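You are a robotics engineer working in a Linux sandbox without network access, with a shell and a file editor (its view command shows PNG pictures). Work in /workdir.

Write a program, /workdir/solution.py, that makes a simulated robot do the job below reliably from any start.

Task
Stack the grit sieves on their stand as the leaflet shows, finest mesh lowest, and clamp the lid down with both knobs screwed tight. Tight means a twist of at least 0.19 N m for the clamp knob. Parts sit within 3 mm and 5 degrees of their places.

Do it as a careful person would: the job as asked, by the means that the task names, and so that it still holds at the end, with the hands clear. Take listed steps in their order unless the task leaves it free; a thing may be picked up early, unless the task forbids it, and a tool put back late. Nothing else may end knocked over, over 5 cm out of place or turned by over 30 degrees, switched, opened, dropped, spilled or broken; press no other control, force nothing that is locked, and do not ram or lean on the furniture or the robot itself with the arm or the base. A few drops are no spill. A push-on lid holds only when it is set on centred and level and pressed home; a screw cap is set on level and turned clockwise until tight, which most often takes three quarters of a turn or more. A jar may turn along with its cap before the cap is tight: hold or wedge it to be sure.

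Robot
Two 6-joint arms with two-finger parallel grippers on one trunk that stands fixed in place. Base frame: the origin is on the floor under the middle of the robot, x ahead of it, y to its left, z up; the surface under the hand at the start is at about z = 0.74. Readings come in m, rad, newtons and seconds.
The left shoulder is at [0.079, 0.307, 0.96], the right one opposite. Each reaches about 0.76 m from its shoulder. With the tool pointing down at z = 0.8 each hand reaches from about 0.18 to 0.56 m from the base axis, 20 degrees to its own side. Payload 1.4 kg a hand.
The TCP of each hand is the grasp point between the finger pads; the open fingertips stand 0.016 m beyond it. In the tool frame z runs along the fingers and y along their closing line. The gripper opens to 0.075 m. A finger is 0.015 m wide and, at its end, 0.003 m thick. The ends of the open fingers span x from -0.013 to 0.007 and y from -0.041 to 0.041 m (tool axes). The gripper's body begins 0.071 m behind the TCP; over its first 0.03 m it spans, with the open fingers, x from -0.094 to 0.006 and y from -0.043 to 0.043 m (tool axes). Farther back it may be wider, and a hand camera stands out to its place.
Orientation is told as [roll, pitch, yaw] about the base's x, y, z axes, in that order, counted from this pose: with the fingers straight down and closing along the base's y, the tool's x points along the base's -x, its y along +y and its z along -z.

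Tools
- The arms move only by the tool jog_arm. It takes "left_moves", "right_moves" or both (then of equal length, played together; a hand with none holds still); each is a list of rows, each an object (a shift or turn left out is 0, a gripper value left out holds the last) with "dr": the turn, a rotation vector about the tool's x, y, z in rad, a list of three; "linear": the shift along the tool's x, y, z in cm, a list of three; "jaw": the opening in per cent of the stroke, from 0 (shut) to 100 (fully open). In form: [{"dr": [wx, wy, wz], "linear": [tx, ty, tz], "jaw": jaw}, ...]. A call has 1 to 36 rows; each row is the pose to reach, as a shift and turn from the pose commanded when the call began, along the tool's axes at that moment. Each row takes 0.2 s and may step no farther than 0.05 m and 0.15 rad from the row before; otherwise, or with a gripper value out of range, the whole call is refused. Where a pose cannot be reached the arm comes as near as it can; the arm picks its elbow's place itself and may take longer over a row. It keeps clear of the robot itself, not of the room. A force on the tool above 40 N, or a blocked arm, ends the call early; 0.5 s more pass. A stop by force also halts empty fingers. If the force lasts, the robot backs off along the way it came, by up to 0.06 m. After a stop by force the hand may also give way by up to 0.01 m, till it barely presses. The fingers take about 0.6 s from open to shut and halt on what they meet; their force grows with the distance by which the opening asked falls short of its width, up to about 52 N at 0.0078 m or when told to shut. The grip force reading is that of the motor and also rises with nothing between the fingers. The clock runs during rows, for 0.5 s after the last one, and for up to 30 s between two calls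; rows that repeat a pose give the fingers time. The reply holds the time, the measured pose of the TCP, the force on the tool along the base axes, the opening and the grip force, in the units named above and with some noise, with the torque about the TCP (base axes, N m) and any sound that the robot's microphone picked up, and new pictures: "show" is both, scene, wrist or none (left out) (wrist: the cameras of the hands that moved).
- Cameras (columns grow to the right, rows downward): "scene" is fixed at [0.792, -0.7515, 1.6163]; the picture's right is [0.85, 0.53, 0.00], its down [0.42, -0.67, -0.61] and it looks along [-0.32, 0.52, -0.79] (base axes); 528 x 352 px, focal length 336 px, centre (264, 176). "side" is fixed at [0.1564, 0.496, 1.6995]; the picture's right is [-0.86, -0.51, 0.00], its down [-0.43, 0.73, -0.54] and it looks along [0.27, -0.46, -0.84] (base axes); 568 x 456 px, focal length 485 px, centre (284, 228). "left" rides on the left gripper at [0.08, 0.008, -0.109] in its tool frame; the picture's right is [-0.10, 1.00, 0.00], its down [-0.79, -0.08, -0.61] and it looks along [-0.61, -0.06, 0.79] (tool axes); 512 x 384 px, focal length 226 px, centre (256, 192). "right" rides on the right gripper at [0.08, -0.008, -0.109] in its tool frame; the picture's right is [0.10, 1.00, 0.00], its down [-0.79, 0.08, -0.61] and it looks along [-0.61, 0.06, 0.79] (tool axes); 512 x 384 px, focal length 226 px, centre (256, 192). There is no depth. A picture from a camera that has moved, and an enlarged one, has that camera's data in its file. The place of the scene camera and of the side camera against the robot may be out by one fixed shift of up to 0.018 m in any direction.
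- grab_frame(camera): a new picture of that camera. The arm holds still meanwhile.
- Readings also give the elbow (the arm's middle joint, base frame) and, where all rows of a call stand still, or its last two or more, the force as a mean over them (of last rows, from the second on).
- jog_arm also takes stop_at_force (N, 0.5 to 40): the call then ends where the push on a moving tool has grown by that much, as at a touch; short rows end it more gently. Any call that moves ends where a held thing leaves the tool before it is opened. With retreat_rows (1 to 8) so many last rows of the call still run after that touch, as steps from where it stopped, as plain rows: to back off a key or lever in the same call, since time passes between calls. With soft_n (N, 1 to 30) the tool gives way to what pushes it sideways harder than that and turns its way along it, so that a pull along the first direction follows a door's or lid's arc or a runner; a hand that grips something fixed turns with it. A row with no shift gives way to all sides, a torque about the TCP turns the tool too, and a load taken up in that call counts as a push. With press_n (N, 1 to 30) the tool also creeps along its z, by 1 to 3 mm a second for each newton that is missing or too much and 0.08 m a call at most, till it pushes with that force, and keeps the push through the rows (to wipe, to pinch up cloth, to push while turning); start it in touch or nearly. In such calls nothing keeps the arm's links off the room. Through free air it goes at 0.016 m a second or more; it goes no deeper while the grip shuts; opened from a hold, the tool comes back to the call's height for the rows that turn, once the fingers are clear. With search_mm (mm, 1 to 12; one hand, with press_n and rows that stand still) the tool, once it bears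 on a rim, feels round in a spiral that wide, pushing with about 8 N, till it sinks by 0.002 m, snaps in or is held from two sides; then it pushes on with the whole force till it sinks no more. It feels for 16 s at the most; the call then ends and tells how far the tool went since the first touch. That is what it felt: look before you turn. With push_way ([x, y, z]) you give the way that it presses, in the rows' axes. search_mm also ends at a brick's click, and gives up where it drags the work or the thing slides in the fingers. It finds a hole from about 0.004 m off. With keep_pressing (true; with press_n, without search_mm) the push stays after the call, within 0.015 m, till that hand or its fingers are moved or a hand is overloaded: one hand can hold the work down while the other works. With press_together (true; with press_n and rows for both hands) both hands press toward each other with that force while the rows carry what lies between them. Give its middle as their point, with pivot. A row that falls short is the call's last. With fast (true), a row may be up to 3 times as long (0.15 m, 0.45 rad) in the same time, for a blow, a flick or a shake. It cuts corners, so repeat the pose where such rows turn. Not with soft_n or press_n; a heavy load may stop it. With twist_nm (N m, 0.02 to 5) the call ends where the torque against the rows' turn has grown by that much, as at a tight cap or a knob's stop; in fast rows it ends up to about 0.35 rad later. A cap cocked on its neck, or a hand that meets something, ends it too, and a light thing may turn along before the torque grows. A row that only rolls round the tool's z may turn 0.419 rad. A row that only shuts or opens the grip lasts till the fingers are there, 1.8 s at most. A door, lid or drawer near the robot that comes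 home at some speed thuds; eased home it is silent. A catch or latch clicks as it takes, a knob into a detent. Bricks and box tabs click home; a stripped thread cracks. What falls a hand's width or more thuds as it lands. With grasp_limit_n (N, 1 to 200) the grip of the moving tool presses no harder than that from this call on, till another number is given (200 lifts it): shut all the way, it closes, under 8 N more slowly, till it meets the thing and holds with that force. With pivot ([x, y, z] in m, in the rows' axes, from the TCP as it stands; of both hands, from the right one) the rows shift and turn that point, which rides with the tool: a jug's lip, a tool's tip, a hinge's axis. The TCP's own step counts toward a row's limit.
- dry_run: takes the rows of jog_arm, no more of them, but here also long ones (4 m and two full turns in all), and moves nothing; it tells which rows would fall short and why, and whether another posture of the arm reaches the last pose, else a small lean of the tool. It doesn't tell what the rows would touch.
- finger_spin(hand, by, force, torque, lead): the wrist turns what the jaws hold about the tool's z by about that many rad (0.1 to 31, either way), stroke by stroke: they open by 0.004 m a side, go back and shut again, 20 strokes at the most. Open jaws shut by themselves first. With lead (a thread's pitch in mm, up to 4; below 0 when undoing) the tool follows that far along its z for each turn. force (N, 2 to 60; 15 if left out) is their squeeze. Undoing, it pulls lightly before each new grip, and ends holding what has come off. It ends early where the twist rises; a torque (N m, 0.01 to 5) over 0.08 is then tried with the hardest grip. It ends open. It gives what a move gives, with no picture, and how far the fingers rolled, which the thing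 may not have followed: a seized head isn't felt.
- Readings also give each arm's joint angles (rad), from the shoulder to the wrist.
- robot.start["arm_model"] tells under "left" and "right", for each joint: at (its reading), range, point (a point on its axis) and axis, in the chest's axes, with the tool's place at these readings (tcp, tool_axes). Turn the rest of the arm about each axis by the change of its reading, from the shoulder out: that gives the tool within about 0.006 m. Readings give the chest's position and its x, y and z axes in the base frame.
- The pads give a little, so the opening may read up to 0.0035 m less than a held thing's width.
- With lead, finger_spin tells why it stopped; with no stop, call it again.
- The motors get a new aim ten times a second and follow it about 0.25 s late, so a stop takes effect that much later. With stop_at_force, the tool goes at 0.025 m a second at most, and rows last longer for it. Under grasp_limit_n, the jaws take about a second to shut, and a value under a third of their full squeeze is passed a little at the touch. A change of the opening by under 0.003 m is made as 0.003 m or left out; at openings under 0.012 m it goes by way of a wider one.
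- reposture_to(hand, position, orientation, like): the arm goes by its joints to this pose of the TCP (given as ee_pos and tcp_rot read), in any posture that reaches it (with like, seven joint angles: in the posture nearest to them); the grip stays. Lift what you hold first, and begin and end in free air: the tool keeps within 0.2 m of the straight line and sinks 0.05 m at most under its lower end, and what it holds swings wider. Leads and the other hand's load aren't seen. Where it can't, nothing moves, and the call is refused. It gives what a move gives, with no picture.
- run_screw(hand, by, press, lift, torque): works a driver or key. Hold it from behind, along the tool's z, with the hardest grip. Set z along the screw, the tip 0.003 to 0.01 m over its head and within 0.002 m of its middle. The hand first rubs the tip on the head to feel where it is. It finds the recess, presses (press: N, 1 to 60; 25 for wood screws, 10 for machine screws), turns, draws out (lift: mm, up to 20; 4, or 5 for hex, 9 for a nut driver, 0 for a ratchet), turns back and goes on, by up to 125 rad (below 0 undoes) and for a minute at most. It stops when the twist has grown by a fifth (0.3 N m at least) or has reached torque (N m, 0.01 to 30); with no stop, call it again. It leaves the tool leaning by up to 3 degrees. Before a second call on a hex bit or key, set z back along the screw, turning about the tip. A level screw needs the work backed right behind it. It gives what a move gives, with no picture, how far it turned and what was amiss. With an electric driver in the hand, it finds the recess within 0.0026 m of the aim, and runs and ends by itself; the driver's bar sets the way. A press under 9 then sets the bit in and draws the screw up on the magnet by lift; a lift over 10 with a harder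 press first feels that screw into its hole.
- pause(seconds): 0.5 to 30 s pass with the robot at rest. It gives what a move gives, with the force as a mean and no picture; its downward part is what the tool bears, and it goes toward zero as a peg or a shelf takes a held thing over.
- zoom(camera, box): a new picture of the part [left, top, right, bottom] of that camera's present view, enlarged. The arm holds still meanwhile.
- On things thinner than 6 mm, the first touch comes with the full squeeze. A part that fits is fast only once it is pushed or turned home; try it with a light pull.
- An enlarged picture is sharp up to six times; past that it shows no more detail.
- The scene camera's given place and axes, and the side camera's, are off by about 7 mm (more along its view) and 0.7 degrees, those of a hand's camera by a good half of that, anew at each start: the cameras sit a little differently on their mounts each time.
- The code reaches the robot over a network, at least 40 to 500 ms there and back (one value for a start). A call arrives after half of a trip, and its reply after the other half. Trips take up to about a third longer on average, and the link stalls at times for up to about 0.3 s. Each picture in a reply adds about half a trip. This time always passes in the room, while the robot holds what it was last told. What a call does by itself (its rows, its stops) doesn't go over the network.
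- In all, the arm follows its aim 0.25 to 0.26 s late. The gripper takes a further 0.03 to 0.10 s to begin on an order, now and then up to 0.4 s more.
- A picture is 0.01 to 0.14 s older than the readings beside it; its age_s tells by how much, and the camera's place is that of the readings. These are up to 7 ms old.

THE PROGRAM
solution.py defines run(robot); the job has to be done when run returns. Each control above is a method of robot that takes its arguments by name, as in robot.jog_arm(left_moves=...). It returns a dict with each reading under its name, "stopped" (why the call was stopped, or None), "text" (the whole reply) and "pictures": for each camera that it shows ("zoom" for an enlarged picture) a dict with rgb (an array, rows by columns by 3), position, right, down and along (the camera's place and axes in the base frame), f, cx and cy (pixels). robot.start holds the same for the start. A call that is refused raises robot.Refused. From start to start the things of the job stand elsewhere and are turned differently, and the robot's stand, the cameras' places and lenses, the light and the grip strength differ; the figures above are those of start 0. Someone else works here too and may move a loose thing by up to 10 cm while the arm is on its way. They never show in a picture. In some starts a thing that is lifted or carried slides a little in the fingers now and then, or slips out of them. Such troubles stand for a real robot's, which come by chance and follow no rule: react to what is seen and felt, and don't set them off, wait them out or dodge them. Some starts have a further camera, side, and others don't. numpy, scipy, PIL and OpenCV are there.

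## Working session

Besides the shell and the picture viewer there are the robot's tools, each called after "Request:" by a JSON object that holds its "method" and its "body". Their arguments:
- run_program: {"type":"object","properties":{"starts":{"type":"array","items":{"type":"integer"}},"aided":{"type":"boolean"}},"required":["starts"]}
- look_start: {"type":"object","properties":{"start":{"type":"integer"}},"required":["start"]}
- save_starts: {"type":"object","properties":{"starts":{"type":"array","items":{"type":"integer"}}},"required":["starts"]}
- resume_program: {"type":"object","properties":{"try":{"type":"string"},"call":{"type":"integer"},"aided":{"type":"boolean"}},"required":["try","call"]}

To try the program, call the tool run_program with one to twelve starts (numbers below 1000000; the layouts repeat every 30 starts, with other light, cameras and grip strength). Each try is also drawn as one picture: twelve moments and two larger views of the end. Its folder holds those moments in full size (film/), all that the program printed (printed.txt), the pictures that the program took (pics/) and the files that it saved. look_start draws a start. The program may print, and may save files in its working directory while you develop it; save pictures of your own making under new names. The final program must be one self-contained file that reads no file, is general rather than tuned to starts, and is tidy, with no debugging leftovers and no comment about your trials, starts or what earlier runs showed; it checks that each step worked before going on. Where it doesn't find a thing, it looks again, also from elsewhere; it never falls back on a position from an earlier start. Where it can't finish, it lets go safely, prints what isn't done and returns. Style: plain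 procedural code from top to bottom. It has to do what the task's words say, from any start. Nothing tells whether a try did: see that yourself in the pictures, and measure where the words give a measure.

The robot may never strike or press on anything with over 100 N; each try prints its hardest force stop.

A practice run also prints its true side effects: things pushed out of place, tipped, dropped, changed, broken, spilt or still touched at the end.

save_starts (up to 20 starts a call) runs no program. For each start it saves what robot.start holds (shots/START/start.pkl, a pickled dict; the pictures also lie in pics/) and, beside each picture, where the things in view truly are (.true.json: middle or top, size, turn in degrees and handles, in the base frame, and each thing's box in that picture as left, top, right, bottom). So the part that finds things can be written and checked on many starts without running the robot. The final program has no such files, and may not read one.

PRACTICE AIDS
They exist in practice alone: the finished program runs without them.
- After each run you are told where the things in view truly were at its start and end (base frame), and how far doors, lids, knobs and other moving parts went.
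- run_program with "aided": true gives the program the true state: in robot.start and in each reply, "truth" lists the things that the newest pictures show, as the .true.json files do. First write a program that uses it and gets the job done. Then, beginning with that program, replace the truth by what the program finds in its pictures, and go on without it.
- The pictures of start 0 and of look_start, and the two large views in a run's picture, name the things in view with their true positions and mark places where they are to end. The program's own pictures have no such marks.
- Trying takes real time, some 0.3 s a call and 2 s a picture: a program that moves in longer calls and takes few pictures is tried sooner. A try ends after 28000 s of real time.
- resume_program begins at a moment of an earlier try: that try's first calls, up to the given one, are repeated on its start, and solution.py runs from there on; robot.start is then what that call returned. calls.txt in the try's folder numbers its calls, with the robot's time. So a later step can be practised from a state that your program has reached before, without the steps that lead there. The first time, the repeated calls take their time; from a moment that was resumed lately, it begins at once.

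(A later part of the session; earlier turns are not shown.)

Request:
{"method": "run_program", "body": {"starts": [222,223,224,225,226,227,228,229,230,231,232,233]}}

```text
start 222: the program ran to its end; ended at 1290 s after 662 calls; force stops 0; side effects: none; picture: runs/038_start222/film.png
truly, at the start (base frame, m): sieve stand middle [0.513, 0.11, 0.863], turned 58.0 degrees; catch pan middle [0.47, 0.289, 0.757], turned -83.0 degrees; sieve frame middle [0.593, 0.356, 0.758], turned -1.0 degrees; red mesh insert middle [0.307, -0.093, 0.752], turned 158.0 degrees; sieve frame middle [0.348, 0.436, 0.758], turned 81.0 degrees; yellow mesh insert middle [0.567, -0.108, 0.752], turned -58.0 degrees; sieve frame middle [0.602, 0.557, 0.758], turned 4.0 degrees; green mesh insert middle [0.343, 0.058, 0.752], turned -68.0 degrees; sieve frame middle [0.48, 0.424, 0.758], turned 71.0 degrees; blue mesh insert middle [0.347, -0.315, 0.752], turned -175.0 degrees; filling collar middle [0.373, 0.578, 0.762], turned 126.0 degrees; sieve lid middle [0.728, -0.165, 0.755], turned -110.0 degrees; clamp bar middle [0.306, 0.23, 0.746], turned 101.0 degrees; clamp knob middle [0.431, -0.202, 0.747], turned -48.0 degrees; clamp knob middle [0.39, -0.051, 0.747], turned -97.0 degrees
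truly, at the end (base frame, m): sieve stand middle [0.513, 0.11, 0.863], turned 58.0 degrees; catch pan middle [0.513, 0.109, 0.773], turned -80.0 degrees; sieve frame middle [0.514, 0.109, 0.8], turned -6.0 degrees; red mesh insert middle [0.514, 0.108, 0.802], turned -179.0 degrees; sieve frame middle [0.513, 0.109, 0.856], turned 81.0 degrees; yellow mesh insert middle [0.514, 0.108, 0.83], turned -52.0 degrees; sieve frame middle [0.512, 0.108, 0.884], turned -28.0 degrees; green mesh insert middle [0.513, 0.108, 0.858], turned -53.0 degrees; sieve frame middle [0.513, 0.109, 0.828], turned 85.0 degrees; blue mesh insert middle [0.512, 0.11, 0.886], turned -136.0 degrees; filling collar middle [0.512, 0.109, 0.916], turned 89.0 degrees; sieve lid middle [0.511, 0.11, 0.945], turned -73.0 degrees; clamp bar middle [0.513, 0.111, 0.967], turned 58.0 degrees; clamp knob middle [0.472, 0.044, 0.98], turned -45.0 degrees; clamp knob middle [0.554, 0.176, 0.98], turned -84.0 degrees
The frame slipped out of the fingers.
A knob bears a twist of 0.39 N m.
A knob bears a twist of 0.48 N m.
The sieves are stacked and clamped.

start 223: the program ran to its end; ended at 1333 s after 653 calls; force stops 0; side effects: none; picture: runs/038_start223/film.png
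truly, at the start (base frame, m): sieve stand middle [0.496, 0.1, 0.863], turned -90.0 degrees; catch pan middle [0.31, 0.263, 0.757], turned 8.0 degrees; sieve frame middle [0.45, 0.265, 0.758], turned -95.0 degrees; red mesh insert middle [0.312, -0.149, 0.752], turned -10.0 degrees; sieve frame middle [0.626, 0.101, 0.758], turned 89.0 degrees; yellow mesh insert middle [0.528, -0.297, 0.752], turned 42.0 degrees; sieve frame middle [0.597, 0.326, 0.758], turned 166.0 degrees; green mesh insert middle [0.426, -0.152, 0.752], turned -121.0 degrees; sieve frame middle [0.362, 0.386, 0.758], turned 153.0 degrees; blue mesh insert middle [0.33, -0.299, 0.752], turned -126.0 degrees; filling collar middle [0.682, 0.493, 0.762], turned 171.0 degrees; sieve lid middle [0.673, -0.298, 0.755], turned 161.0 degrees; clamp bar middle [0.335, 0.023, 0.746], turned 62.0 degrees; clamp knob middle [0.557, -0.122, 0.747], turned 139.0 degrees; clamp knob middle [0.43, -0.41, 0.747], turned 102.0 degrees
truly, at the end (base frame, m): sieve stand middle [0.496, 0.1, 0.863], turned -90.0 degrees; catch pan middle [0.497, 0.1, 0.773], turned -19.0 degrees; sieve frame middle [0.497, 0.1, 0.828], turned -136.0 degrees; red mesh insert middle [0.497, 0.101, 0.802], turned 38.0 degrees; sieve frame middle [0.496, 0.1, 0.8], turned 49.0 degrees; yellow mesh insert middle [0.497, 0.1, 0.83], turned 71.0 degrees; sieve frame middle [0.496, 0.1, 0.856], turned 101.0 degrees; green mesh insert middle [0.496, 0.099, 0.858], turned -81.0 degrees; sieve frame middle [0.496, 0.099, 0.884], turned 58.0 degrees; blue mesh insert middle [0.496, 0.099, 0.886], turned -43.0 degrees; filling collar middle [0.496, 0.1, 0.916], turned 126.0 degrees; sieve lid middle [0.496, 0.099, 0.945], turned -169.0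 degrees; clamp bar middle [0.497, 0.1, 0.967], turned 90.0 degrees; clamp knob middle [0.496, 0.022, 0.98], turned 134.0 degrees; clamp knob middle [0.496, 0.178, 0.98], turned -180.0 degrees
A knob bears a twist of 0.33 N m.
A knob bears a twist of 0.39 N m.
The sieves are stacked and clamped.

start 224: the program ran to its end; ended at 1718 s after 909 calls; force stops 0; side effects: none; picture: runs/038_start224/film.png
truly, at the start (base frame, m): sieve stand middle [0.5, -0.171, 0.863], turned -160.0 degrees; catch pan middle [0.256, -0.142, 0.757], turned -70.0 degrees; sieve frame middle [0.501, 0.013, 0.758], turned -102.0 degrees; red mesh insert middle [0.424, -0.368, 0.752], turned -95.0 degrees; sieve frame middle [0.557, 0.131, 0.758], turned -99.0 degrees; yellow mesh insert middle [0.421, -0.54, 0.752], turned 149.0 degrees; sieve frame middle [0.602, 0.261, 0.758], turned -177.0 degrees; green mesh insert middle [0.278, -0.453, 0.752], turned 33.0 degrees; sieve frame middle [0.352, 0.095, 0.758], turned -52.0 degrees; blue mesh insert middle [0.564, -0.498, 0.752], turned 146.0 degrees; filling collar middle [0.3, 0.251, 0.762], turned -16.0 degrees; sieve lid middle [0.586, -0.633, 0.755], turned -103.0 degrees; clamp bar middle [0.351, -0.149, 0.746], turned -88.0 degrees; clamp knob middle [0.285, -0.564, 0.747], turned 41.0 degrees; clamp knob middle [0.292, -0.356, 0.747], turned -75.0 degrees
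truly, at the end (base frame, m): sieve stand middle [0.5, -0.171, 0.863], turned -160.0 degrees; catch pan middle [0.5, -0.171, 0.773], turned -79.0 degrees; sieve frame middle [0.5, -0.172, 0.8], turned -136.0 degrees; red mesh insert middle [0.501, -0.173, 0.802], turned 26.0 degrees; sieve frame middle [0.5, -0.172, 0.856], turned -118.0 degrees; yellow mesh insert middle [0.499, -0.172, 0.83], turned 104.0 degrees; sieve frame middle [0.499, -0.172, 0.884], turned 152.0 degrees; green mesh insert middle [0.501, -0.172, 0.858], turned 26.0 degrees; sieve frame middle [0.499, -0.172, 0.828], turned -100.0 degrees; blue mesh insert middle [0.5, -0.172, 0.886], turned 108.0 degrees; filling collar middle [0.499, -0.172, 0.916], turned -87.0 degrees; sieve lid middle [0.5, -0.172, 0.945], turned -51.0 degrees; clamp bar middle [0.5, -0.172, 0.967], turned -161.0 degrees; clamp knob middle [0.426, -0.198, 0.98], turned 88.0 degrees; clamp knob middle [0.573, -0.145, 0.98], turned -23.0 degrees; small blue echeveria middle [0.336, 0.721, 0.77], turned -90.0 degrees
The frame slipped out of the fingers.
The frame slipped out of the fingers.
The blue insert slipped out of the fingers.
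A knob bears a twist of 0.40 N m.
A knob bears a twist of 0.36 N m.
The sieves are stacked and clamped.

start 225: the program ran to its end; ended at 1581 s after 771 calls; force stops 0; side effects: none; picture: runs/038_start225/film.png
truly, at the start (base frame, m): sieve stand middle [0.579, 0.002, 0.863], turned -87.0 degrees; catch pan middle [0.399, 0.209, 0.757], turned -91.0 degrees; sieve frame middle [0.533, 0.181, 0.758], turned -85.0 degrees; red mesh insert middle [0.565, -0.176, 0.752], turned -76.0 degrees; sieve frame middle [0.571, 0.326, 0.758], turned 73.0 degrees; yellow mesh insert middle [0.4, -0.379, 0.752], turned 104.0 degrees; sieve frame middle [0.49, 0.516, 0.758], turned 33.0 degrees; green mesh insert middle [0.399, -0.191, 0.752], turned -116.0 degrees; sieve frame middle [0.457, 0.039, 0.758], turned 180.0 degrees; blue mesh insert middle [0.524, -0.284, 0.752], turned -103.0 degrees; filling collar middle [0.391, 0.362, 0.762], turned -126.0 degrees; sieve lid middle [0.531, -0.41, 0.755], turned -34.0 degrees; clamp bar middle [0.341, -0.009, 0.746], turned -113.0 degrees; clamp knob middle [0.373, -0.303, 0.747], turned -89.0 degrees; clamp knob middle [0.305, -0.214, 0.747], turned 11.0 degrees
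truly, at the end (base frame, m): sieve stand middle [0.579, 0.002, 0.863], turned -87.0 degrees; catch pan middle [0.58, 0.002, 0.773], turned -114.0 degrees; sieve frame middle [0.58, 0.003, 0.828], turned -108.0 degrees; red mesh insert middle [0.58, 0.004, 0.802], turned -84.0 degrees; sieve frame middle [0.579, 0.003, 0.856], turned 27.0 degrees; yellow mesh insert middle [0.58, 0.004, 0.83], turned 135.0 degrees; sieve frame middle [0.579, 0.003, 0.884], turned -5.0 degrees; green mesh insert middle [0.579, 0.004, 0.858], turned -114.0 degrees; sieve frame middle [0.58, 0.003, 0.8], turned -176.0 degrees; blue mesh insert middle [0.579, 0.003, 0.886], turned -62.0 degrees; filling collar middle [0.579, 0.002, 0.916], turned 174.0 degrees; sieve lid middle [0.58, 0.003, 0.945], turned 11.0 degrees; clamp bar middle [0.58, 0.003, 0.967], turned -88.0 degrees; clamp knob middle [0.575, 0.08, 0.98], turned -58.0 degrees; clamp knob middle [0.583, -0.075, 0.98], turned -45.0 degrees
A knob bears a twist of 0.40 N m.
A knob bears a twist of 0.36 N m.
The sieves are stacked and clamped.

start 226: the program ran to its end; ended at 1601 s after 863 calls; force stops 0; side effects: none; picture: runs/038_start226/film.png
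truly, at the start (base frame, m): sieve stand middle [0.496, 0.1, 0.863], turned -90.0 degrees; catch pan middle [0.35, 0.262, 0.757], turned 52.0 degrees; sieve frame middle [0.491, 0.283, 0.758], turned -87.0 degrees; red mesh insert middle [0.541, -0.093, 0.752], turned -146.0 degrees; sieve frame middle [0.626, 0.365, 0.758], turned -82.0 degrees; yellow mesh insert middle [0.35, 0.1, 0.752], turned 134.0 degrees; sieve frame middle [0.614, 0.523, 0.758], turned -49.0 degrees; green mesh insert middle [0.35, -0.149, 0.752], turned -147.0 degrees; sieve frame middle [0.389, 0.421, 0.758], turned 110.0 degrees; blue mesh insert middle [0.525, -0.256, 0.752], turned 140.0 degrees; filling collar middle [0.458, 0.579, 0.762], turned 41.0 degrees; sieve lid middle [0.352, -0.341, 0.755], turned 138.0 degrees; clamp bar middle [0.597, 0.144, 0.746], turned 88.0 degrees; clamp knob middle [0.433, -0.186, 0.747], turned 173.0 degrees; clamp knob middle [0.329, -0.244, 0.747], turned -175.0 degrees
truly, at the end (base frame, m): sieve stand middle [0.497, 0.099, 0.863], turned -91.0 degrees; catch pan middle [0.497, 0.098, 0.773], turned -12.0 degrees; sieve frame middle [0.497, 0.099, 0.8], turned -120.0 degrees; red mesh insert middle [0.497, 0.1, 0.802], turned -160.0 degrees; sieve frame middle [0.497, 0.099, 0.828], turned -149.0 degrees; yellow mesh insert middle [0.496, 0.099, 0.83], turned 157.0 degrees; sieve frame middle [0.497, 0.098, 0.884], turned -82.0 degrees; green mesh insert middle [0.496, 0.1, 0.858], turned -97.0 degrees; sieve frame middle [0.497, 0.099, 0.856], turned 31.0 degrees; blue mesh insert middle [0.496, 0.098, 0.886], turned 155.0 degrees; filling collar middle [0.497, 0.099, 0.916], turned -47.0 degrees; sieve lid middle [0.498, 0.098,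 0.945], turned -155.0 degrees; clamp bar middle [0.496, 0.1, 0.967], turned -91.0 degrees; clamp knob middle [0.498, 0.177, 0.98], turned -165.0 degrees; clamp knob middle [0.496, 0.021, 0.98], turned -160.0 degrees
The bar slipped out of the fingers.
A knob bears a twist of 0.28 N m.
A knob bears a twist of 0.37 N m.
The sieves are stacked and clamped.

start 227: the program ran to its end; ended at 981 s after 606 calls; force stops 0; side effects: none; picture: runs/038_start227/film.png
truly, at the start (base frame, m): sieve stand middle [0.487, 0.142, 0.863], turned -102.0 degrees; catch pan middle [0.259, 0.265, 0.757], turned -90.0 degrees; sieve frame middle [0.396, 0.327, 0.758], turned 166.0 degrees; red mesh insert middle [0.307, -0.288, 0.752], turned 154.0 degrees; sieve frame middle [0.526, 0.463, 0.758], turned -89.0 degrees; yellow mesh insert middle [0.262, -0.093, 0.752], turned -88.0 degrees; sieve frame middle [0.581, 0.617, 0.758], turned 95.0 degrees; green mesh insert middle [0.523, -0.11, 0.752], turned 1.0 degrees; sieve frame middle [0.275, 0.401, 0.758], turned 3.0 degrees; blue mesh insert middle [0.407, -0.079, 0.752], turned 85.0 degrees; filling collar middle [0.3, 0.586, 0.762], turned -74.0 degrees; sieve lid middle [0.606, -0.261, 0.755], turned -76.0 degrees; clamp bar middle [0.293, 0.107, 0.746], turned -79.0 degrees; clamp knob middle [0.454, -0.282, 0.747], turned 123.0 degrees; clamp knob middle [0.327, -0.166, 0.747], turned 175.0 degrees
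truly, at the end (base frame, m): sieve stand middle [0.487, 0.142, 0.863], turned -102.0 degrees; catch pan middle [0.488, 0.143, 0.773], turned -113.0 degrees; sieve frame middle [0.489, 0.143, 0.8], turned 110.0 degrees; red mesh insert middle [0.489, 0.143, 0.802], turned -168.0 degrees; sieve frame middle [0.488, 0.142, 0.828], turned 174.0 degrees; yellow mesh insert middle [0.489, 0.142, 0.83], turned -43.0 degrees; sieve frame middle [0.487, 0.142, 0.884], turned 23.0 degrees; green mesh insert middle [0.487, 0.142, 0.858], turned 32.0 degrees; sieve frame middle [0.487, 0.143, 0.856], turned -117.0 degrees; blue mesh insert middle [0.487, 0.141, 0.886], turned 108.0 degrees; filling collar middle [0.487, 0.142, 0.916], turned -175.0 degrees; sieve lid middle [0.487, 0.143, 0.945], turned -31.0 degrees; clamp bar middle [0.428, 0.087, 0.768], turned 177.0 degrees; clamp knob middle [0.454, -0.282, 0.747], turned 123.0 degrees; clamp knob middle [0.327, -0.166, 0.747], turned 175.0 degrees
Not done, could not seat the bar. Left to do: seat the bar, seat the knob, seat the knob, tighten the knobs.

start 228: the program ran to its end; ended at 1614 s after 813 calls; force stops 0; side effects: none; picture: runs/038_start228/film.png
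truly, at the start (base frame, m): sieve stand middle [0.557, 0.003, 0.863], turned -95.0 degrees; catch pan middle [0.374, 0.168, 0.757], turned 71.0 degrees; sieve frame middle [0.488, 0.187, 0.758], turned -88.0 degrees; red mesh insert middle [0.575, -0.167, 0.752], turned 162.0 degrees; sieve frame middle [0.5, 0.326, 0.758], turned -119.0 degrees; yellow mesh insert middle [0.457, -0.18, 0.752], turned 142.0 degrees; sieve frame middle [0.647, 0.399, 0.758], turned -164.0 degrees; green mesh insert middle [0.33, -0.179, 0.752], turned 15.0 degrees; sieve frame middle [0.3, 0.282, 0.758], turned -179.0 degrees; blue mesh insert middle [0.54, -0.291, 0.752], turned 89.0 degrees; filling collar middle [0.368, 0.446, 0.762], turned 91.0 degrees; sieve lid middle [0.505, -0.405, 0.755], turned 46.0 degrees; clamp bar middle [0.374, -0.029, 0.746], turned -38.0 degrees; clamp knob middle [0.355, -0.431, 0.747], turned -145.0 degrees; clamp knob middle [0.372, -0.346, 0.747], turned 141.0 degrees
truly, at the end (base frame, m): sieve stand middle [0.557, 0.003, 0.863], turned -95.0 degrees; catch pan middle [0.557, 0.003, 0.773], turned 79.0 degrees; sieve frame middle [0.558, 0.004, 0.8], turned -137.0 degrees; red mesh insert middle [0.558, 0.004, 0.802], turned 154.0 degrees; sieve frame middle [0.559, 0.004, 0.828], turned 171.0 degrees; yellow mesh insert middle [0.56, 0.003, 0.83], turned 172.0 degrees; sieve frame middle [0.558, 0.003, 0.884], turned 145.0 degrees; green mesh insert middle [0.559, 0.004, 0.858], turned 63.0 degrees; sieve frame middle [0.558, 0.004, 0.856], turned 143.0 degrees; blue mesh insert middle [0.558, 0.004, 0.886], turned 103.0 degrees; filling collar middle [0.558, 0.002, 0.916], turned 31.0 degrees; sieve lid middle [0.558, 0.003,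 0.945], turned 85.0 degrees; clamp bar middle [0.557, 0.003, 0.967], turned 85.0 degrees; clamp knob middle [0.551, -0.074, 0.98], turned -120.0 degrees; clamp knob middle [0.564, 0.081, 0.98], turned -164.0 degrees
A knob bears a twist of 0.42 N m.
A knob bears a twist of 0.32 N m.
The sieves are stacked and clamped.

start 229: the program ran to its end; ended at 1326 s after 654 calls; force stops 0; side effects: none; picture: runs/038_start229/film.png
truly, at the start (base frame, m): sieve stand middle [0.459, -0.263, 0.863], turned -8.0 degrees; catch pan middle [0.317, 0.059, 0.757], turned 1.0 degrees; sieve frame middle [0.518, -0.109, 0.758], turned -98.0 degrees; red mesh insert middle [0.455, -0.452, 0.752], turned 33.0 degrees; sieve frame middle [0.461, 0.17, 0.758], turned 128.0 degrees; yellow mesh insert middle [0.212, -0.543, 0.752], turned -80.0 degrees; sieve frame middle [0.45, 0.304, 0.758], turned 88.0 degrees; green mesh insert middle [0.219, -0.36, 0.752], turned 13.0 degrees; sieve frame middle [0.204, 0.087, 0.758], turned 161.0 degrees; blue mesh insert middle [0.327, -0.453, 0.752], turned -81.0 degrees; filling collar middle [0.305, 0.296, 0.762], turned 117.0 degrees; sieve lid middle [0.419, -0.671, 0.755], turned -153.0 degrees; clamp bar middle [0.266, -0.206, 0.746], turned -65.0 degrees; clamp knob middle [0.272, -0.672, 0.747], turned -25.0 degrees; clamp knob middle [0.322, -0.616, 0.747], turned 121.0 degrees; small blue echeveria middle [0.286, 0.671, 0.77], turned -90.0 degrees
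truly, at the end (base frame, m): sieve stand middle [0.459, -0.263, 0.863], turned -8.0 degrees; catch pan middle [0.46, -0.263, 0.773], turned -42.0 degrees; sieve frame middle [0.46, -0.262, 0.8], turned -110.0 degrees; red mesh insert middle [0.461, -0.261, 0.802], turned 124.0 degrees; sieve frame middle [0.46, -0.263, 0.828], turned 102.0 degrees; yellow mesh insert middle [0.459, -0.263, 0.83], turned 26.0 degrees; sieve frame middle [0.459, -0.264, 0.884], turned 55.0 degrees; green mesh insert middle [0.459, -0.263, 0.858], turned 155.0 degrees; sieve frame middle [0.459, -0.263, 0.856], turned 90.0 degrees; blue mesh insert middle [0.459, -0.264, 0.886], turned 13.0 degrees; filling collar middle [0.46, -0.263, 0.916], turned 71.0 degrees; sieve lid middle [0.459, -0.263, 0.945], turned -100.0 degrees; clamp bar middle [0.459, -0.262, 0.967], turned 172.0 degrees; clamp knob middle [0.382, -0.252, 0.98], turned 24.0 degrees; clamp knob middle [0.536, -0.274, 0.98], turned 154.0 degrees; small blue echeveria middle [0.286, 0.671, 0.77], turned -90.0 degrees
A knob bears a twist of 0.36 N m.
A knob bears a twist of 0.37 N m.
The sieves are stacked and clamped.

start 230: the program ran to its end; ended at 1223 s after 669 calls; force stops 0; side effects: none; picture: runs/038_start230/film.png
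truly, at the start (base frame, m): sieve stand middle [0.479, -0.285, 0.863], turned 180.0 degrees; catch pan middle [0.422, -0.091, 0.757], turned -5.0 degrees; sieve frame middle [0.563, -0.14, 0.758], turned 107.0 degrees; red mesh insert middle [0.563, -0.457, 0.752], turned 16.0 degrees; sieve frame middle [0.533, 0.066, 0.758], turned -164.0 degrees; yellow mesh insert middle [0.296, -0.687, 0.752], turned 78.0 degrees; sieve frame middle [0.644, 0.099, 0.758], turned 88.0 degrees; green mesh insert middle [0.257, -0.465, 0.752], turned 175.0 degrees; sieve frame middle [0.381, 0.068, 0.758], turned -171.0 degrees; blue mesh insert middle [0.386, -0.486, 0.752], turned -15.0 degrees; filling collar middle [0.505, 0.235, 0.762], turned 37.0 degrees; sieve lid middle [0.505, -0.74, 0.755], turned 94.0 degrees; clamp bar middle [0.313, -0.263, 0.746], turned 88.0 degrees; clamp knob middle [0.261, -0.31, 0.747], turned -148.0 degrees; clamp knob middle [0.44, -0.611, 0.747], turned 2.0 degrees; small blue echeveria middle [0.336, 0.621, 0.77], turned -90.0 degrees
truly, at the end (base frame, m): sieve stand middle [0.479, -0.284, 0.863], turned 180.0 degrees; catch pan middle [0.479, -0.284, 0.773], turned 2.0 degrees; sieve frame middle [0.48, -0.284, 0.8], turned 108.0 degrees; red mesh insert middle [0.481, -0.284, 0.802], turned 106.0 degrees; sieve frame middle [0.48, -0.284, 0.828], turned -173.0 degrees; yellow mesh insert middle [0.478, -0.284, 0.83], turned -86.0 degrees; sieve frame middle [0.479, -0.285, 0.884], turned 90.0 degrees; green mesh insert middle [0.479, -0.286, 0.858], turned -49.0 degrees; sieve frame middle [0.479, -0.285, 0.856], turned 135.0 degrees; blue mesh insert middle [0.478, -0.286, 0.886], turned 84.0 degrees; filling collar middle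 [0.479, -0.286, 0.916], turned -59.0 degrees; sieve lid middle [0.479, -0.285, 0.945], turned 140.0 degrees; clamp bar middle [0.479, -0.284, 0.967], turned 180.0 degrees; clamp knob middle [0.557, -0.284, 0.98], turned -99.0 degrees; clamp knob middle [0.401, -0.284, 0.98], turned 28.0 degrees; small blue echeveria middle [0.336, 0.621, 0.77], turned -90.0 degrees
A knob bears a twist of 0.32 N m.
A knob bears a twist of 0.38 N m.
The sieves are stacked and clamped.

start 231: the program ran to its end; ended at 1285 s after 633 calls; force stops 0; side effects: none; picture: runs/038_start231/film.png
truly, at the start (base frame, m): sieve stand middle [0.455, 0.27, 0.863], turned -179.0 degrees; catch pan middle [0.35, 0.416, 0.757], turned -76.0 degrees; sieve frame middle [0.499, 0.413, 0.758], turned 80.0 degrees; red mesh insert middle [0.564, 0.008, 0.752], turned -26.0 degrees; sieve frame middle [0.582, 0.554, 0.758], turned -5.0 degrees; yellow mesh insert middle [0.301, -0.09, 0.752], turned -142.0 degrees; sieve frame middle [0.512, 0.675, 0.758], turned 127.0 degrees; green mesh insert middle [0.434, 0.06, 0.752], turned -104.0 degrees; sieve frame middle [0.337, 0.538, 0.758], turned -89.0 degrees; blue mesh insert middle [0.428, -0.104, 0.752], turned 162.0 degrees; filling collar middle [0.295, 0.655, 0.762], turned 145.0 degrees; sieve lid middle [0.438, -0.221, 0.755], turned 93.0 degrees; clamp bar middle [0.236, 0.417, 0.746], turned 72.0 degrees; clamp knob middle [0.564, 0.13, 0.747], turned 66.0 degrees; clamp knob middle [0.312, -0.199, 0.747], turned 171.0 degrees
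truly, at the end (base frame, m): sieve stand middle [0.455, 0.271, 0.863], turned -179.0 degrees; catch pan middle [0.455, 0.272, 0.773], turned -123.0 degrees; sieve frame middle [0.455, 0.271, 0.8], turned 40.0 degrees; red mesh insert middle [0.455, 0.271, 0.802], turned 87.0 degrees; sieve frame middle [0.454, 0.271, 0.856], turned -45.0 degrees; yellow mesh insert middle [0.454, 0.272, 0.83], turned -137.0 degrees; sieve frame middle [0.455, 0.271, 0.884], turned 72.0 degrees; green mesh insert middle [0.455, 0.272, 0.858], turned -141.0 degrees; sieve frame middle [0.455, 0.271, 0.828], turned -146.0 degrees; blue mesh insert middle [0.454, 0.271, 0.886], turned 139.0 degrees; filling collar middle [0.454, 0.271, 0.916], turned 90.0 degrees; sieve lid middle [0.454, 0.271, 0.945], turned 93.0 degrees; clamp bar middle [0.454, 0.272, 0.967], turned 1.0 degrees; clamp knob middle [0.533, 0.272, 0.98], turned 64.0 degrees; clamp knob middle [0.377, 0.27, 0.98], turned -146.0 degrees
A knob bears a twist of 0.37 N m.
A knob bears a twist of 0.35 N m.
The sieves are stacked and clamped.

start 232: the program ran to its end; ended at 1811 s after 900 calls; force stops 0; side effects: none; picture: runs/038_start232/film.png
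truly, at the start (base frame, m): sieve stand middle [0.545, -0.207, 0.863], turned 6.0 degrees; catch pan middle [0.3, -0.145, 0.757], turned 6.0 degrees; sieve frame middle [0.608, -0.051, 0.758], turned 73.0 degrees; red mesh insert middle [0.611, -0.356, 0.752], turned -43.0 degrees; sieve frame middle [0.564, 0.078, 0.758], turned -79.0 degrees; yellow mesh insert middle [0.402, -0.398, 0.752], turned 107.0 degrees; sieve frame middle [0.52, 0.258, 0.758], turned -51.0 degrees; green mesh insert middle [0.387, -0.52, 0.752], turned 91.0 degrees; sieve frame middle [0.389, 0.096, 0.758], turned 171.0 degrees; blue mesh insert middle [0.604, -0.49, 0.752], turned -99.0 degrees; filling collar middle [0.354, 0.267, 0.762], turned -19.0 degrees; sieve lid middle [0.431, -0.632, 0.755], turned 147.0 degrees; clamp bar middle [0.393, -0.094, 0.746], turned -89.0 degrees; clamp knob middle [0.657, -0.568, 0.747], turned -163.0 degrees; clamp knob middle [0.307, -0.366, 0.747], turned 162.0 degrees; small blue echeveria middle [0.386, 0.671, 0.77], turned -90.0 degrees
truly, at the end (base frame, m): sieve stand middle [0.545, -0.207, 0.863], turned 6.0 degrees; catch pan middle [0.546, -0.207, 0.773], turned -1.0 degrees; sieve frame middle [0.546, -0.206, 0.8], turned 40.0 degrees; red mesh insert middle [0.545, -0.205, 0.802], turned -102.0 degrees; sieve frame middle [0.545, -0.207, 0.828], turned -68.0 degrees; yellow mesh insert middle [0.546, -0.207, 0.83], turned -166.0 degrees; sieve frame middle [0.544, -0.208, 0.884], turned -102.0 degrees; green mesh insert middle [0.545, -0.208, 0.858], turned -150.0 degrees; sieve frame middle [0.545, -0.208, 0.856], turned 131.0 degrees; blue mesh insert middle [0.545, -0.208, 0.886], turned 0.0 degrees; filling collar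 middle [0.545, -0.208, 0.916], turned -43.0 degrees; sieve lid middle [0.545, -0.209, 0.945], turned -160.0 degrees; clamp bar middle [0.545, -0.207, 0.967], turned -175.0 degrees; clamp knob middle [0.468, -0.215, 0.98], turned -140.0 degrees; clamp knob middle [0.623, -0.199, 0.98], turned -139.0 degrees; small blue echeveria middle [0.386, 0.671, 0.77], turned -90.0 degrees
The frame slipped out of the fingers.
A knob bears a twist of 0.40 N m.
A knob bears a twist of 0.38 N m.
The sieves are stacked and clamped.

start 233: the program ran to its end; ended at 1441 s after 685 calls; force stops 0; side effects: none; picture: runs/038_start233/film.png
truly, at the start (base frame, m): sieve stand middle [0.465, -0.211, 0.863], turned 75.0 degrees; catch pan middle [0.433, 0.031, 0.757], turned 41.0 degrees; sieve frame middle [0.608, 0.078, 0.758], turned 6.0 degrees; red mesh insert middle [0.422, -0.439, 0.752], turned -21.0 degrees; sieve frame middle [0.53, 0.216, 0.758], turned -106.0 degrees; yellow mesh insert middle [0.399, -0.569, 0.752], turned -81.0 degrees; sieve frame middle [0.434, 0.399, 0.758], turned -81.0 degrees; green mesh insert middle [0.612, -0.036, 0.752], turned -176.0 degrees; sieve frame middle [0.41, 0.174, 0.758], turned -74.0 degrees; blue mesh insert middle [0.309, -0.175, 0.752], turned -107.0 degrees; filling collar middle [0.319, 0.343, 0.762], turned 172.0 degrees; sieve lid middle [0.561, -0.42, 0.755], turned -77.0 degrees; clamp bar middle [0.305, 0.094, 0.746], turned 104.0 degrees; clamp knob middle [0.65, -0.289, 0.747], turned -132.0 degrees; clamp knob middle [0.51, -0.621, 0.747], turned 120.0 degrees; small blue echeveria middle [0.386, 0.771, 0.77], turned -90.0 degrees
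truly, at the end (base frame, m): sieve stand middle [0.464, -0.211, 0.863], turned 75.0 degrees; catch pan middle [0.464, -0.211, 0.773], turned 50.0 degrees; sieve frame middle [0.464, -0.211, 0.8], turned -15.0 degrees; red mesh insert middle [0.463, -0.211, 0.802], turned 14.0 degrees; sieve frame middle [0.464, -0.21, 0.856], turned -153.0 degrees; yellow mesh insert middle [0.464, -0.21, 0.83], turned -43.0 degrees; sieve frame middle [0.464, -0.211, 0.884], turned 176.0 degrees; green mesh insert middle [0.464, -0.211, 0.858], turned -173.0 degrees; sieve frame middle [0.464, -0.209, 0.828], turned -86.0 degrees; blue mesh insert middle [0.465, -0.211, 0.886], turned -127.0 degrees; filling collar middle [0.465, -0.21, 0.916], turned 65.0 degrees; sieve lid middle [0.465, -0.211, 0.945], turned -53.0 degrees; clamp bar middle [0.464, -0.21, 0.967], turned 74.0 degrees; clamp knob middle [0.485, -0.136, 0.98], turned -135.0 degrees; clamp knob middle [0.444, -0.286, 0.98], turned 149.0 degrees
A knob bears a twist of 0.38 N m.
A knob bears a twist of 0.33 N m.
The sieves are stacked and clamped.
```

View /workdir/runs/038_start227/film.png

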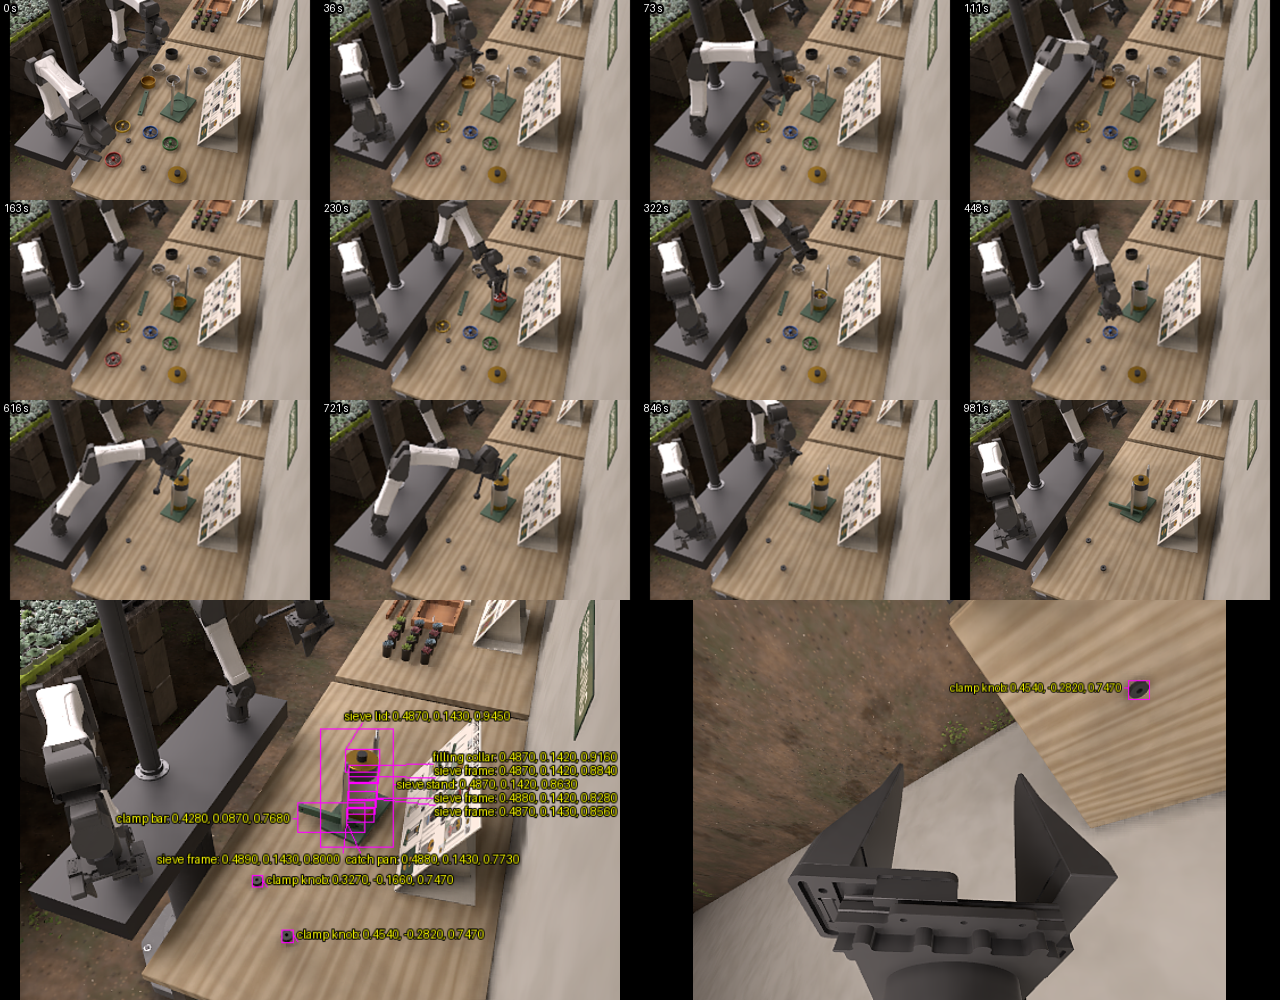

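```bash
cd /workdir/runs/038_start227; wc -l calls.txt; sed -n '395,606p' calls.txt | cut -c1-150 | awk 'NR<=130'; ls pics | wc -l
```

```text
606 calls.txt
395 635.5 s jog_arm
396 637.0 s jog_arm
397 637.1 s zoom
398 639.0 s jog_arm
399 639.1 s zoom
400 641.2 s jog_arm
401 643.2 s jog_arm
402 644.7 s jog_arm
403 646.1 s jog_arm
404 646.3 s zoom
405 648.3 s jog_arm
406 648.4 s zoom
407 650.3 s jog_arm
408 651.7 s jog_arm
409 653.1 s jog_arm
410 653.3 s zoom
411 654.9 s jog_arm
412 656.3 s jog_arm
413 656.5 s zoom
414 658.3 s jog_arm
415 658.4 s zoom
416 660.9 s jog_arm
417 663.9 s jog_arm
418 664.0 s zoom
419 665.7 s jog_arm
420 667.3 s jog_arm
421 668.8 s jog_arm
422 670.2 s jog_arm
423 670.3 s zoom
424 672.4 s jog_arm
425 672.5 s zoom
426 674.3 s jog_arm
427 675.8 s jog_arm
428 677.2 s jog_arm
429 677.4 s zoom
430 679.0 s jog_arm
431 679.1 s zoom
432 680.8 s jog_arm
433 682.2 s jog_arm
434 682.3 s zoom
435 684.4 s jog_arm
436 684.5 s zoom
437 686.9 s jog_arm
438 690.0 s jog_arm
439 690.1 s zoom
440 691.7 s jog_arm
441 693.1 s jog_arm
442 694.7 s jog_arm
443 696.1 s jog_arm
444 696.2 s zoom
445 698.3 s jog_arm
446 698.4 s zoom
447 700.2 s jog_arm
448 701.7 s jog_arm
449 701.8 s zoom
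450 703.5 s jog_arm
451 704.9 s jog_arm
452 705.1 s zoom
453 706.7 s jog_arm
454 708.1 s jog_arm
455 709.5 s jog_arm
456 709.6 s zoom
457 711.7 s jog_arm
458 714.7 s jog_arm
459 714.8 s zoom
460 717.1 s jog_arm
461 717.2 s zoom
462 718.4 s jog_arm
463 719.8 s jog_arm
464 721.3 s jog_arm
465 722.7 s jog_arm
466 722.9 s zoom
467 724.9 s jog_arm
468 725.0 s zoom
469 727.1 s jog_arm
470 728.5 s jog_arm
471 728.6 s zoom
472 730.2 s jog_arm
473 731.7 s jog_arm
474 731.8 s zoom
475 733.4 s jog_arm
476 734.8 s jog_arm
477 736.3 s jog_arm
478 736.4 s zoom
479 738.2 s jog_arm
480 738.4 s zoom
481 740.7 s jog_arm
482 740.8 s zoom
483 742.4 s jog_arm
484 743.7 s jog_arm
485 745.0 s jog_arm
486 746.2 s jog_arm
487 746.3 s zoom
488 747.8 s jog_arm
489 747.9 s zoom
490 749.7 s jog_arm
491 751.1 s jog_arm
492 751.3 s zoom
493 753.3 s jog_arm
494 756.4 s jog_arm
495 756.5 s zoom
496 757.9 s jog_arm
497 763.2 s jog_arm
498 763.3 s zoom
499 765.9 s jog_arm
500 767.5 s jog_arm
501 767.8 s zoom
502 769.6 s jog_arm
503 770.6 s jog_arm
504 770.8 s zoom
505 772.6 s jog_arm
506 774.5 s jog_arm
507 774.8 s zoom
508 776.5 s jog_arm
509 776.6 s zoom
510 777.9 s jog_arm
511 779.6 s jog_arm
512 781.2 s jog_arm
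513 783.0 s jog_arm
514 784.9 s jog_arm
515 786.5 s jog_arm
516 786.6 s zoom
517 788.5 s jog_arm
518 788.6 s zoom
519 790.3 s jog_arm
520 790.5 s zoom
521 799.3 s jog_arm
522 803.8 s jog_arm
523 803.9 s zoom
524 804.1 s zoom
498
```

```bash
cd /workdir/runs/038_start227; ls pics | grep png | sed -n '1,3p;140,215p' | tr '\n' ' '; cat ../../dev/mp.py; grep -c zoom calls.txt; awk '/zoom/{n++; if($1>360 && $1<525) printf "%s:%d ", $1, n}' calls.txt
```

```text
000_left.png 000_right.png 000_scene.png 379_zoom.png 385_zoom.png 387_zoom.png 388_zoom.png 390_zoom.png 393_zoom.png 395_zoom.png 396_zoom.png 398_zoom.png 404_zoom.png 408_zoom.png 410_zoom.png 414_zoom.png 417_zoom.png 422_zoom.png 425_zoom.png 429_zoom.png 434_zoom.png 436_zoom.png 439_zoom.png 443_zoom.png 445_zoom.png 450_zoom.png 452_zoom.png 457_zoom.png 460_zoom.png 462_zoom.png 465_zoom.png 470_zoom.png 472_zoom.png 476_zoom.png 478_zoom.png 481_zoom.png 484_zoom.png 487_zoom.png 492_zoom.png 494_zoom.png 497_zoom.png 500_zoom.png 504_zoom.png 507_zoom.png 509_zoom.png 515_zoom.png 517_zoom.png 520_zoom.png 523_zoom.png 527_zoom.png 529_zoom.png 531_zoom.png 536_zoom.png 538_zoom.png 541_zoom.png 544_zoom.png 548_zoom.png 551_zoom.png 554_zoom.png 557_zoom.png 559_zoom.png 566_zoom.png 568_zoom.png 570_zoom.png 574_zoom.png 575_zoom.png 577_zoom.png 578_zoom.png 580_zoom.png 581_zoom.png 584_zoom.png 585_zoom.png 588_zoom.png 589_zoom.png 592_zoom.png 593_zoom.png 596_zoom.png 597_zoom.png 600_zoom.png import sys,glob,cv2,os,numpy as np
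"""python mp.py run first last cols scale : montage of the raw pictures"""
run,a,b,nc,k=sys.argv[1],int(sys.argv[2]),int(sys.argv[3]),int(sys.argv[4]),float(sys.argv[5])
fs=sorted(glob.glob(f'/workdir/runs/{run}*/pics/*.png'),key=lambda f:int(os.path.basename(f).split('_')[0]))
fs=[f for f in fs if 'zoom' in f][a:b]
ims=[]
for f in fs:
    im=cv2.resize(cv2.imread(f),(int(512*k),int(384*k)),interpolation=cv2.INTER_AREA);cv2.putText(im,os.path.basename(f)[:-4],(3,14),0,.45,(0,255,255),1);ims.append(im)
while len(ims)%nc: ims.append(ims[0]*0)
cv2.imwrite('/tmp/m.png',np.vstack([np.hstack(ims[i:i+nc]) for i in range(0,len(ims),nc)]))
245
363:146 365:147 369:148 372:149 377:150 379:151 383:152 388:153 390:154 393:155 397:156 399:157 404:158 406:159 410:160 413:161 415:162 418:163 423:164 425:165 429:166 431:167 434:168 436:169 439:170 444:171 446:172 449:173 452:174 456:175 459:176 461:177 466:178 468:179 471:180 474:181 478:182 480:183 482:184 487:185 489:186 492:187 495:188 498:189 501:190 504:191 507:192 509:193 516:194 518:195 520:196 523:197 524:198 
```

```bash
cd /workdir/dev; sed -n '340,395p' ../runs/038_start227/calls.txt | awk '{printf "%s:%s%s ", $1,$2,substr($4,1,1)}'; python mp.py 038_start227 138 162 6 0.55
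```

```text
340:558.3j 341:558.4z 342:560.7j 343:560.9z 344:561.3z 345:569.3j 346:569.4z 347:571.2j 348:572.7j 349:572.8z 350:576.9j 351:577.0z 352:577.9z 353:580.4j 354:580.5z 355:581.5j 356:583.2j 357:584.9j 358:587.3j 359:587.4z 360:591.2j 361:592.7j 362:594.1j 363:594.3z 364:596.9j 365:597.1z 366:598.9j 367:600.3j 368:601.8j 369:601.9z 370:603.9j 371:607.1j 372:607.2z 373:608.8j 374:610.0j 375:611.5j 376:613.1j 377:613.2z 378:615.9j 379:616.0z 380:618.1j 381:619.6j 382:621.2j 383:621.3z 384:623.0j 385:624.4j 386:625.9j 387:627.3j 388:627.4z 389:629.1j 390:629.2z 391:630.9j 392:632.4j 393:632.5z 394:634.1j 395:635.5j 
```

View /tmp/m.png

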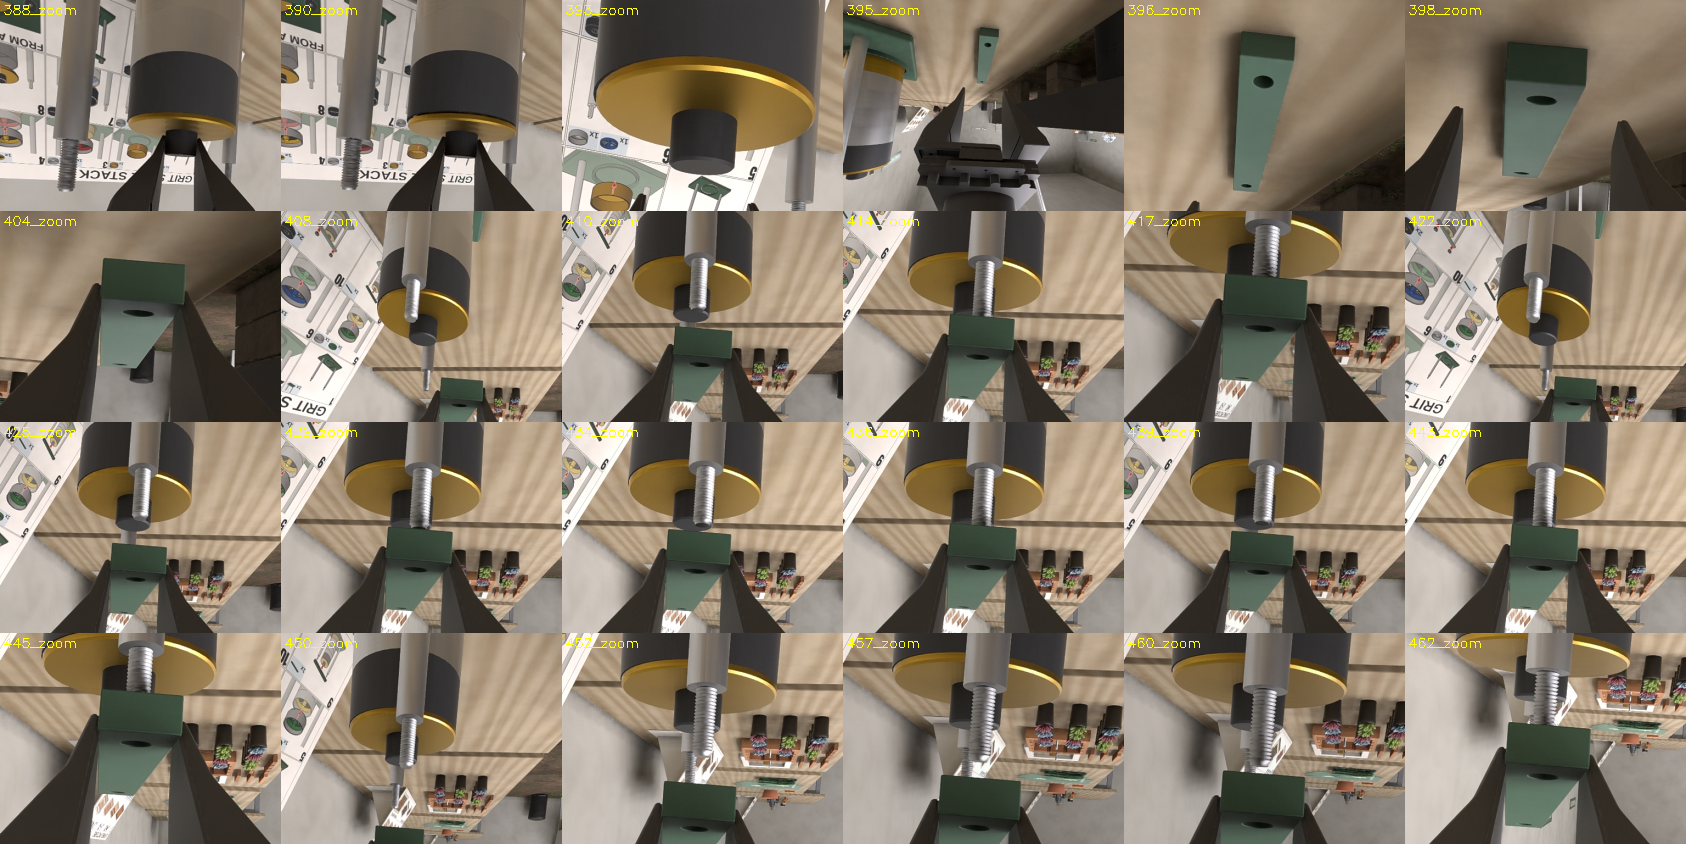

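```bash
cd /workdir/dev; python mp.py 038_start227 176 200 6 0.55
```

```text
(no output)
```

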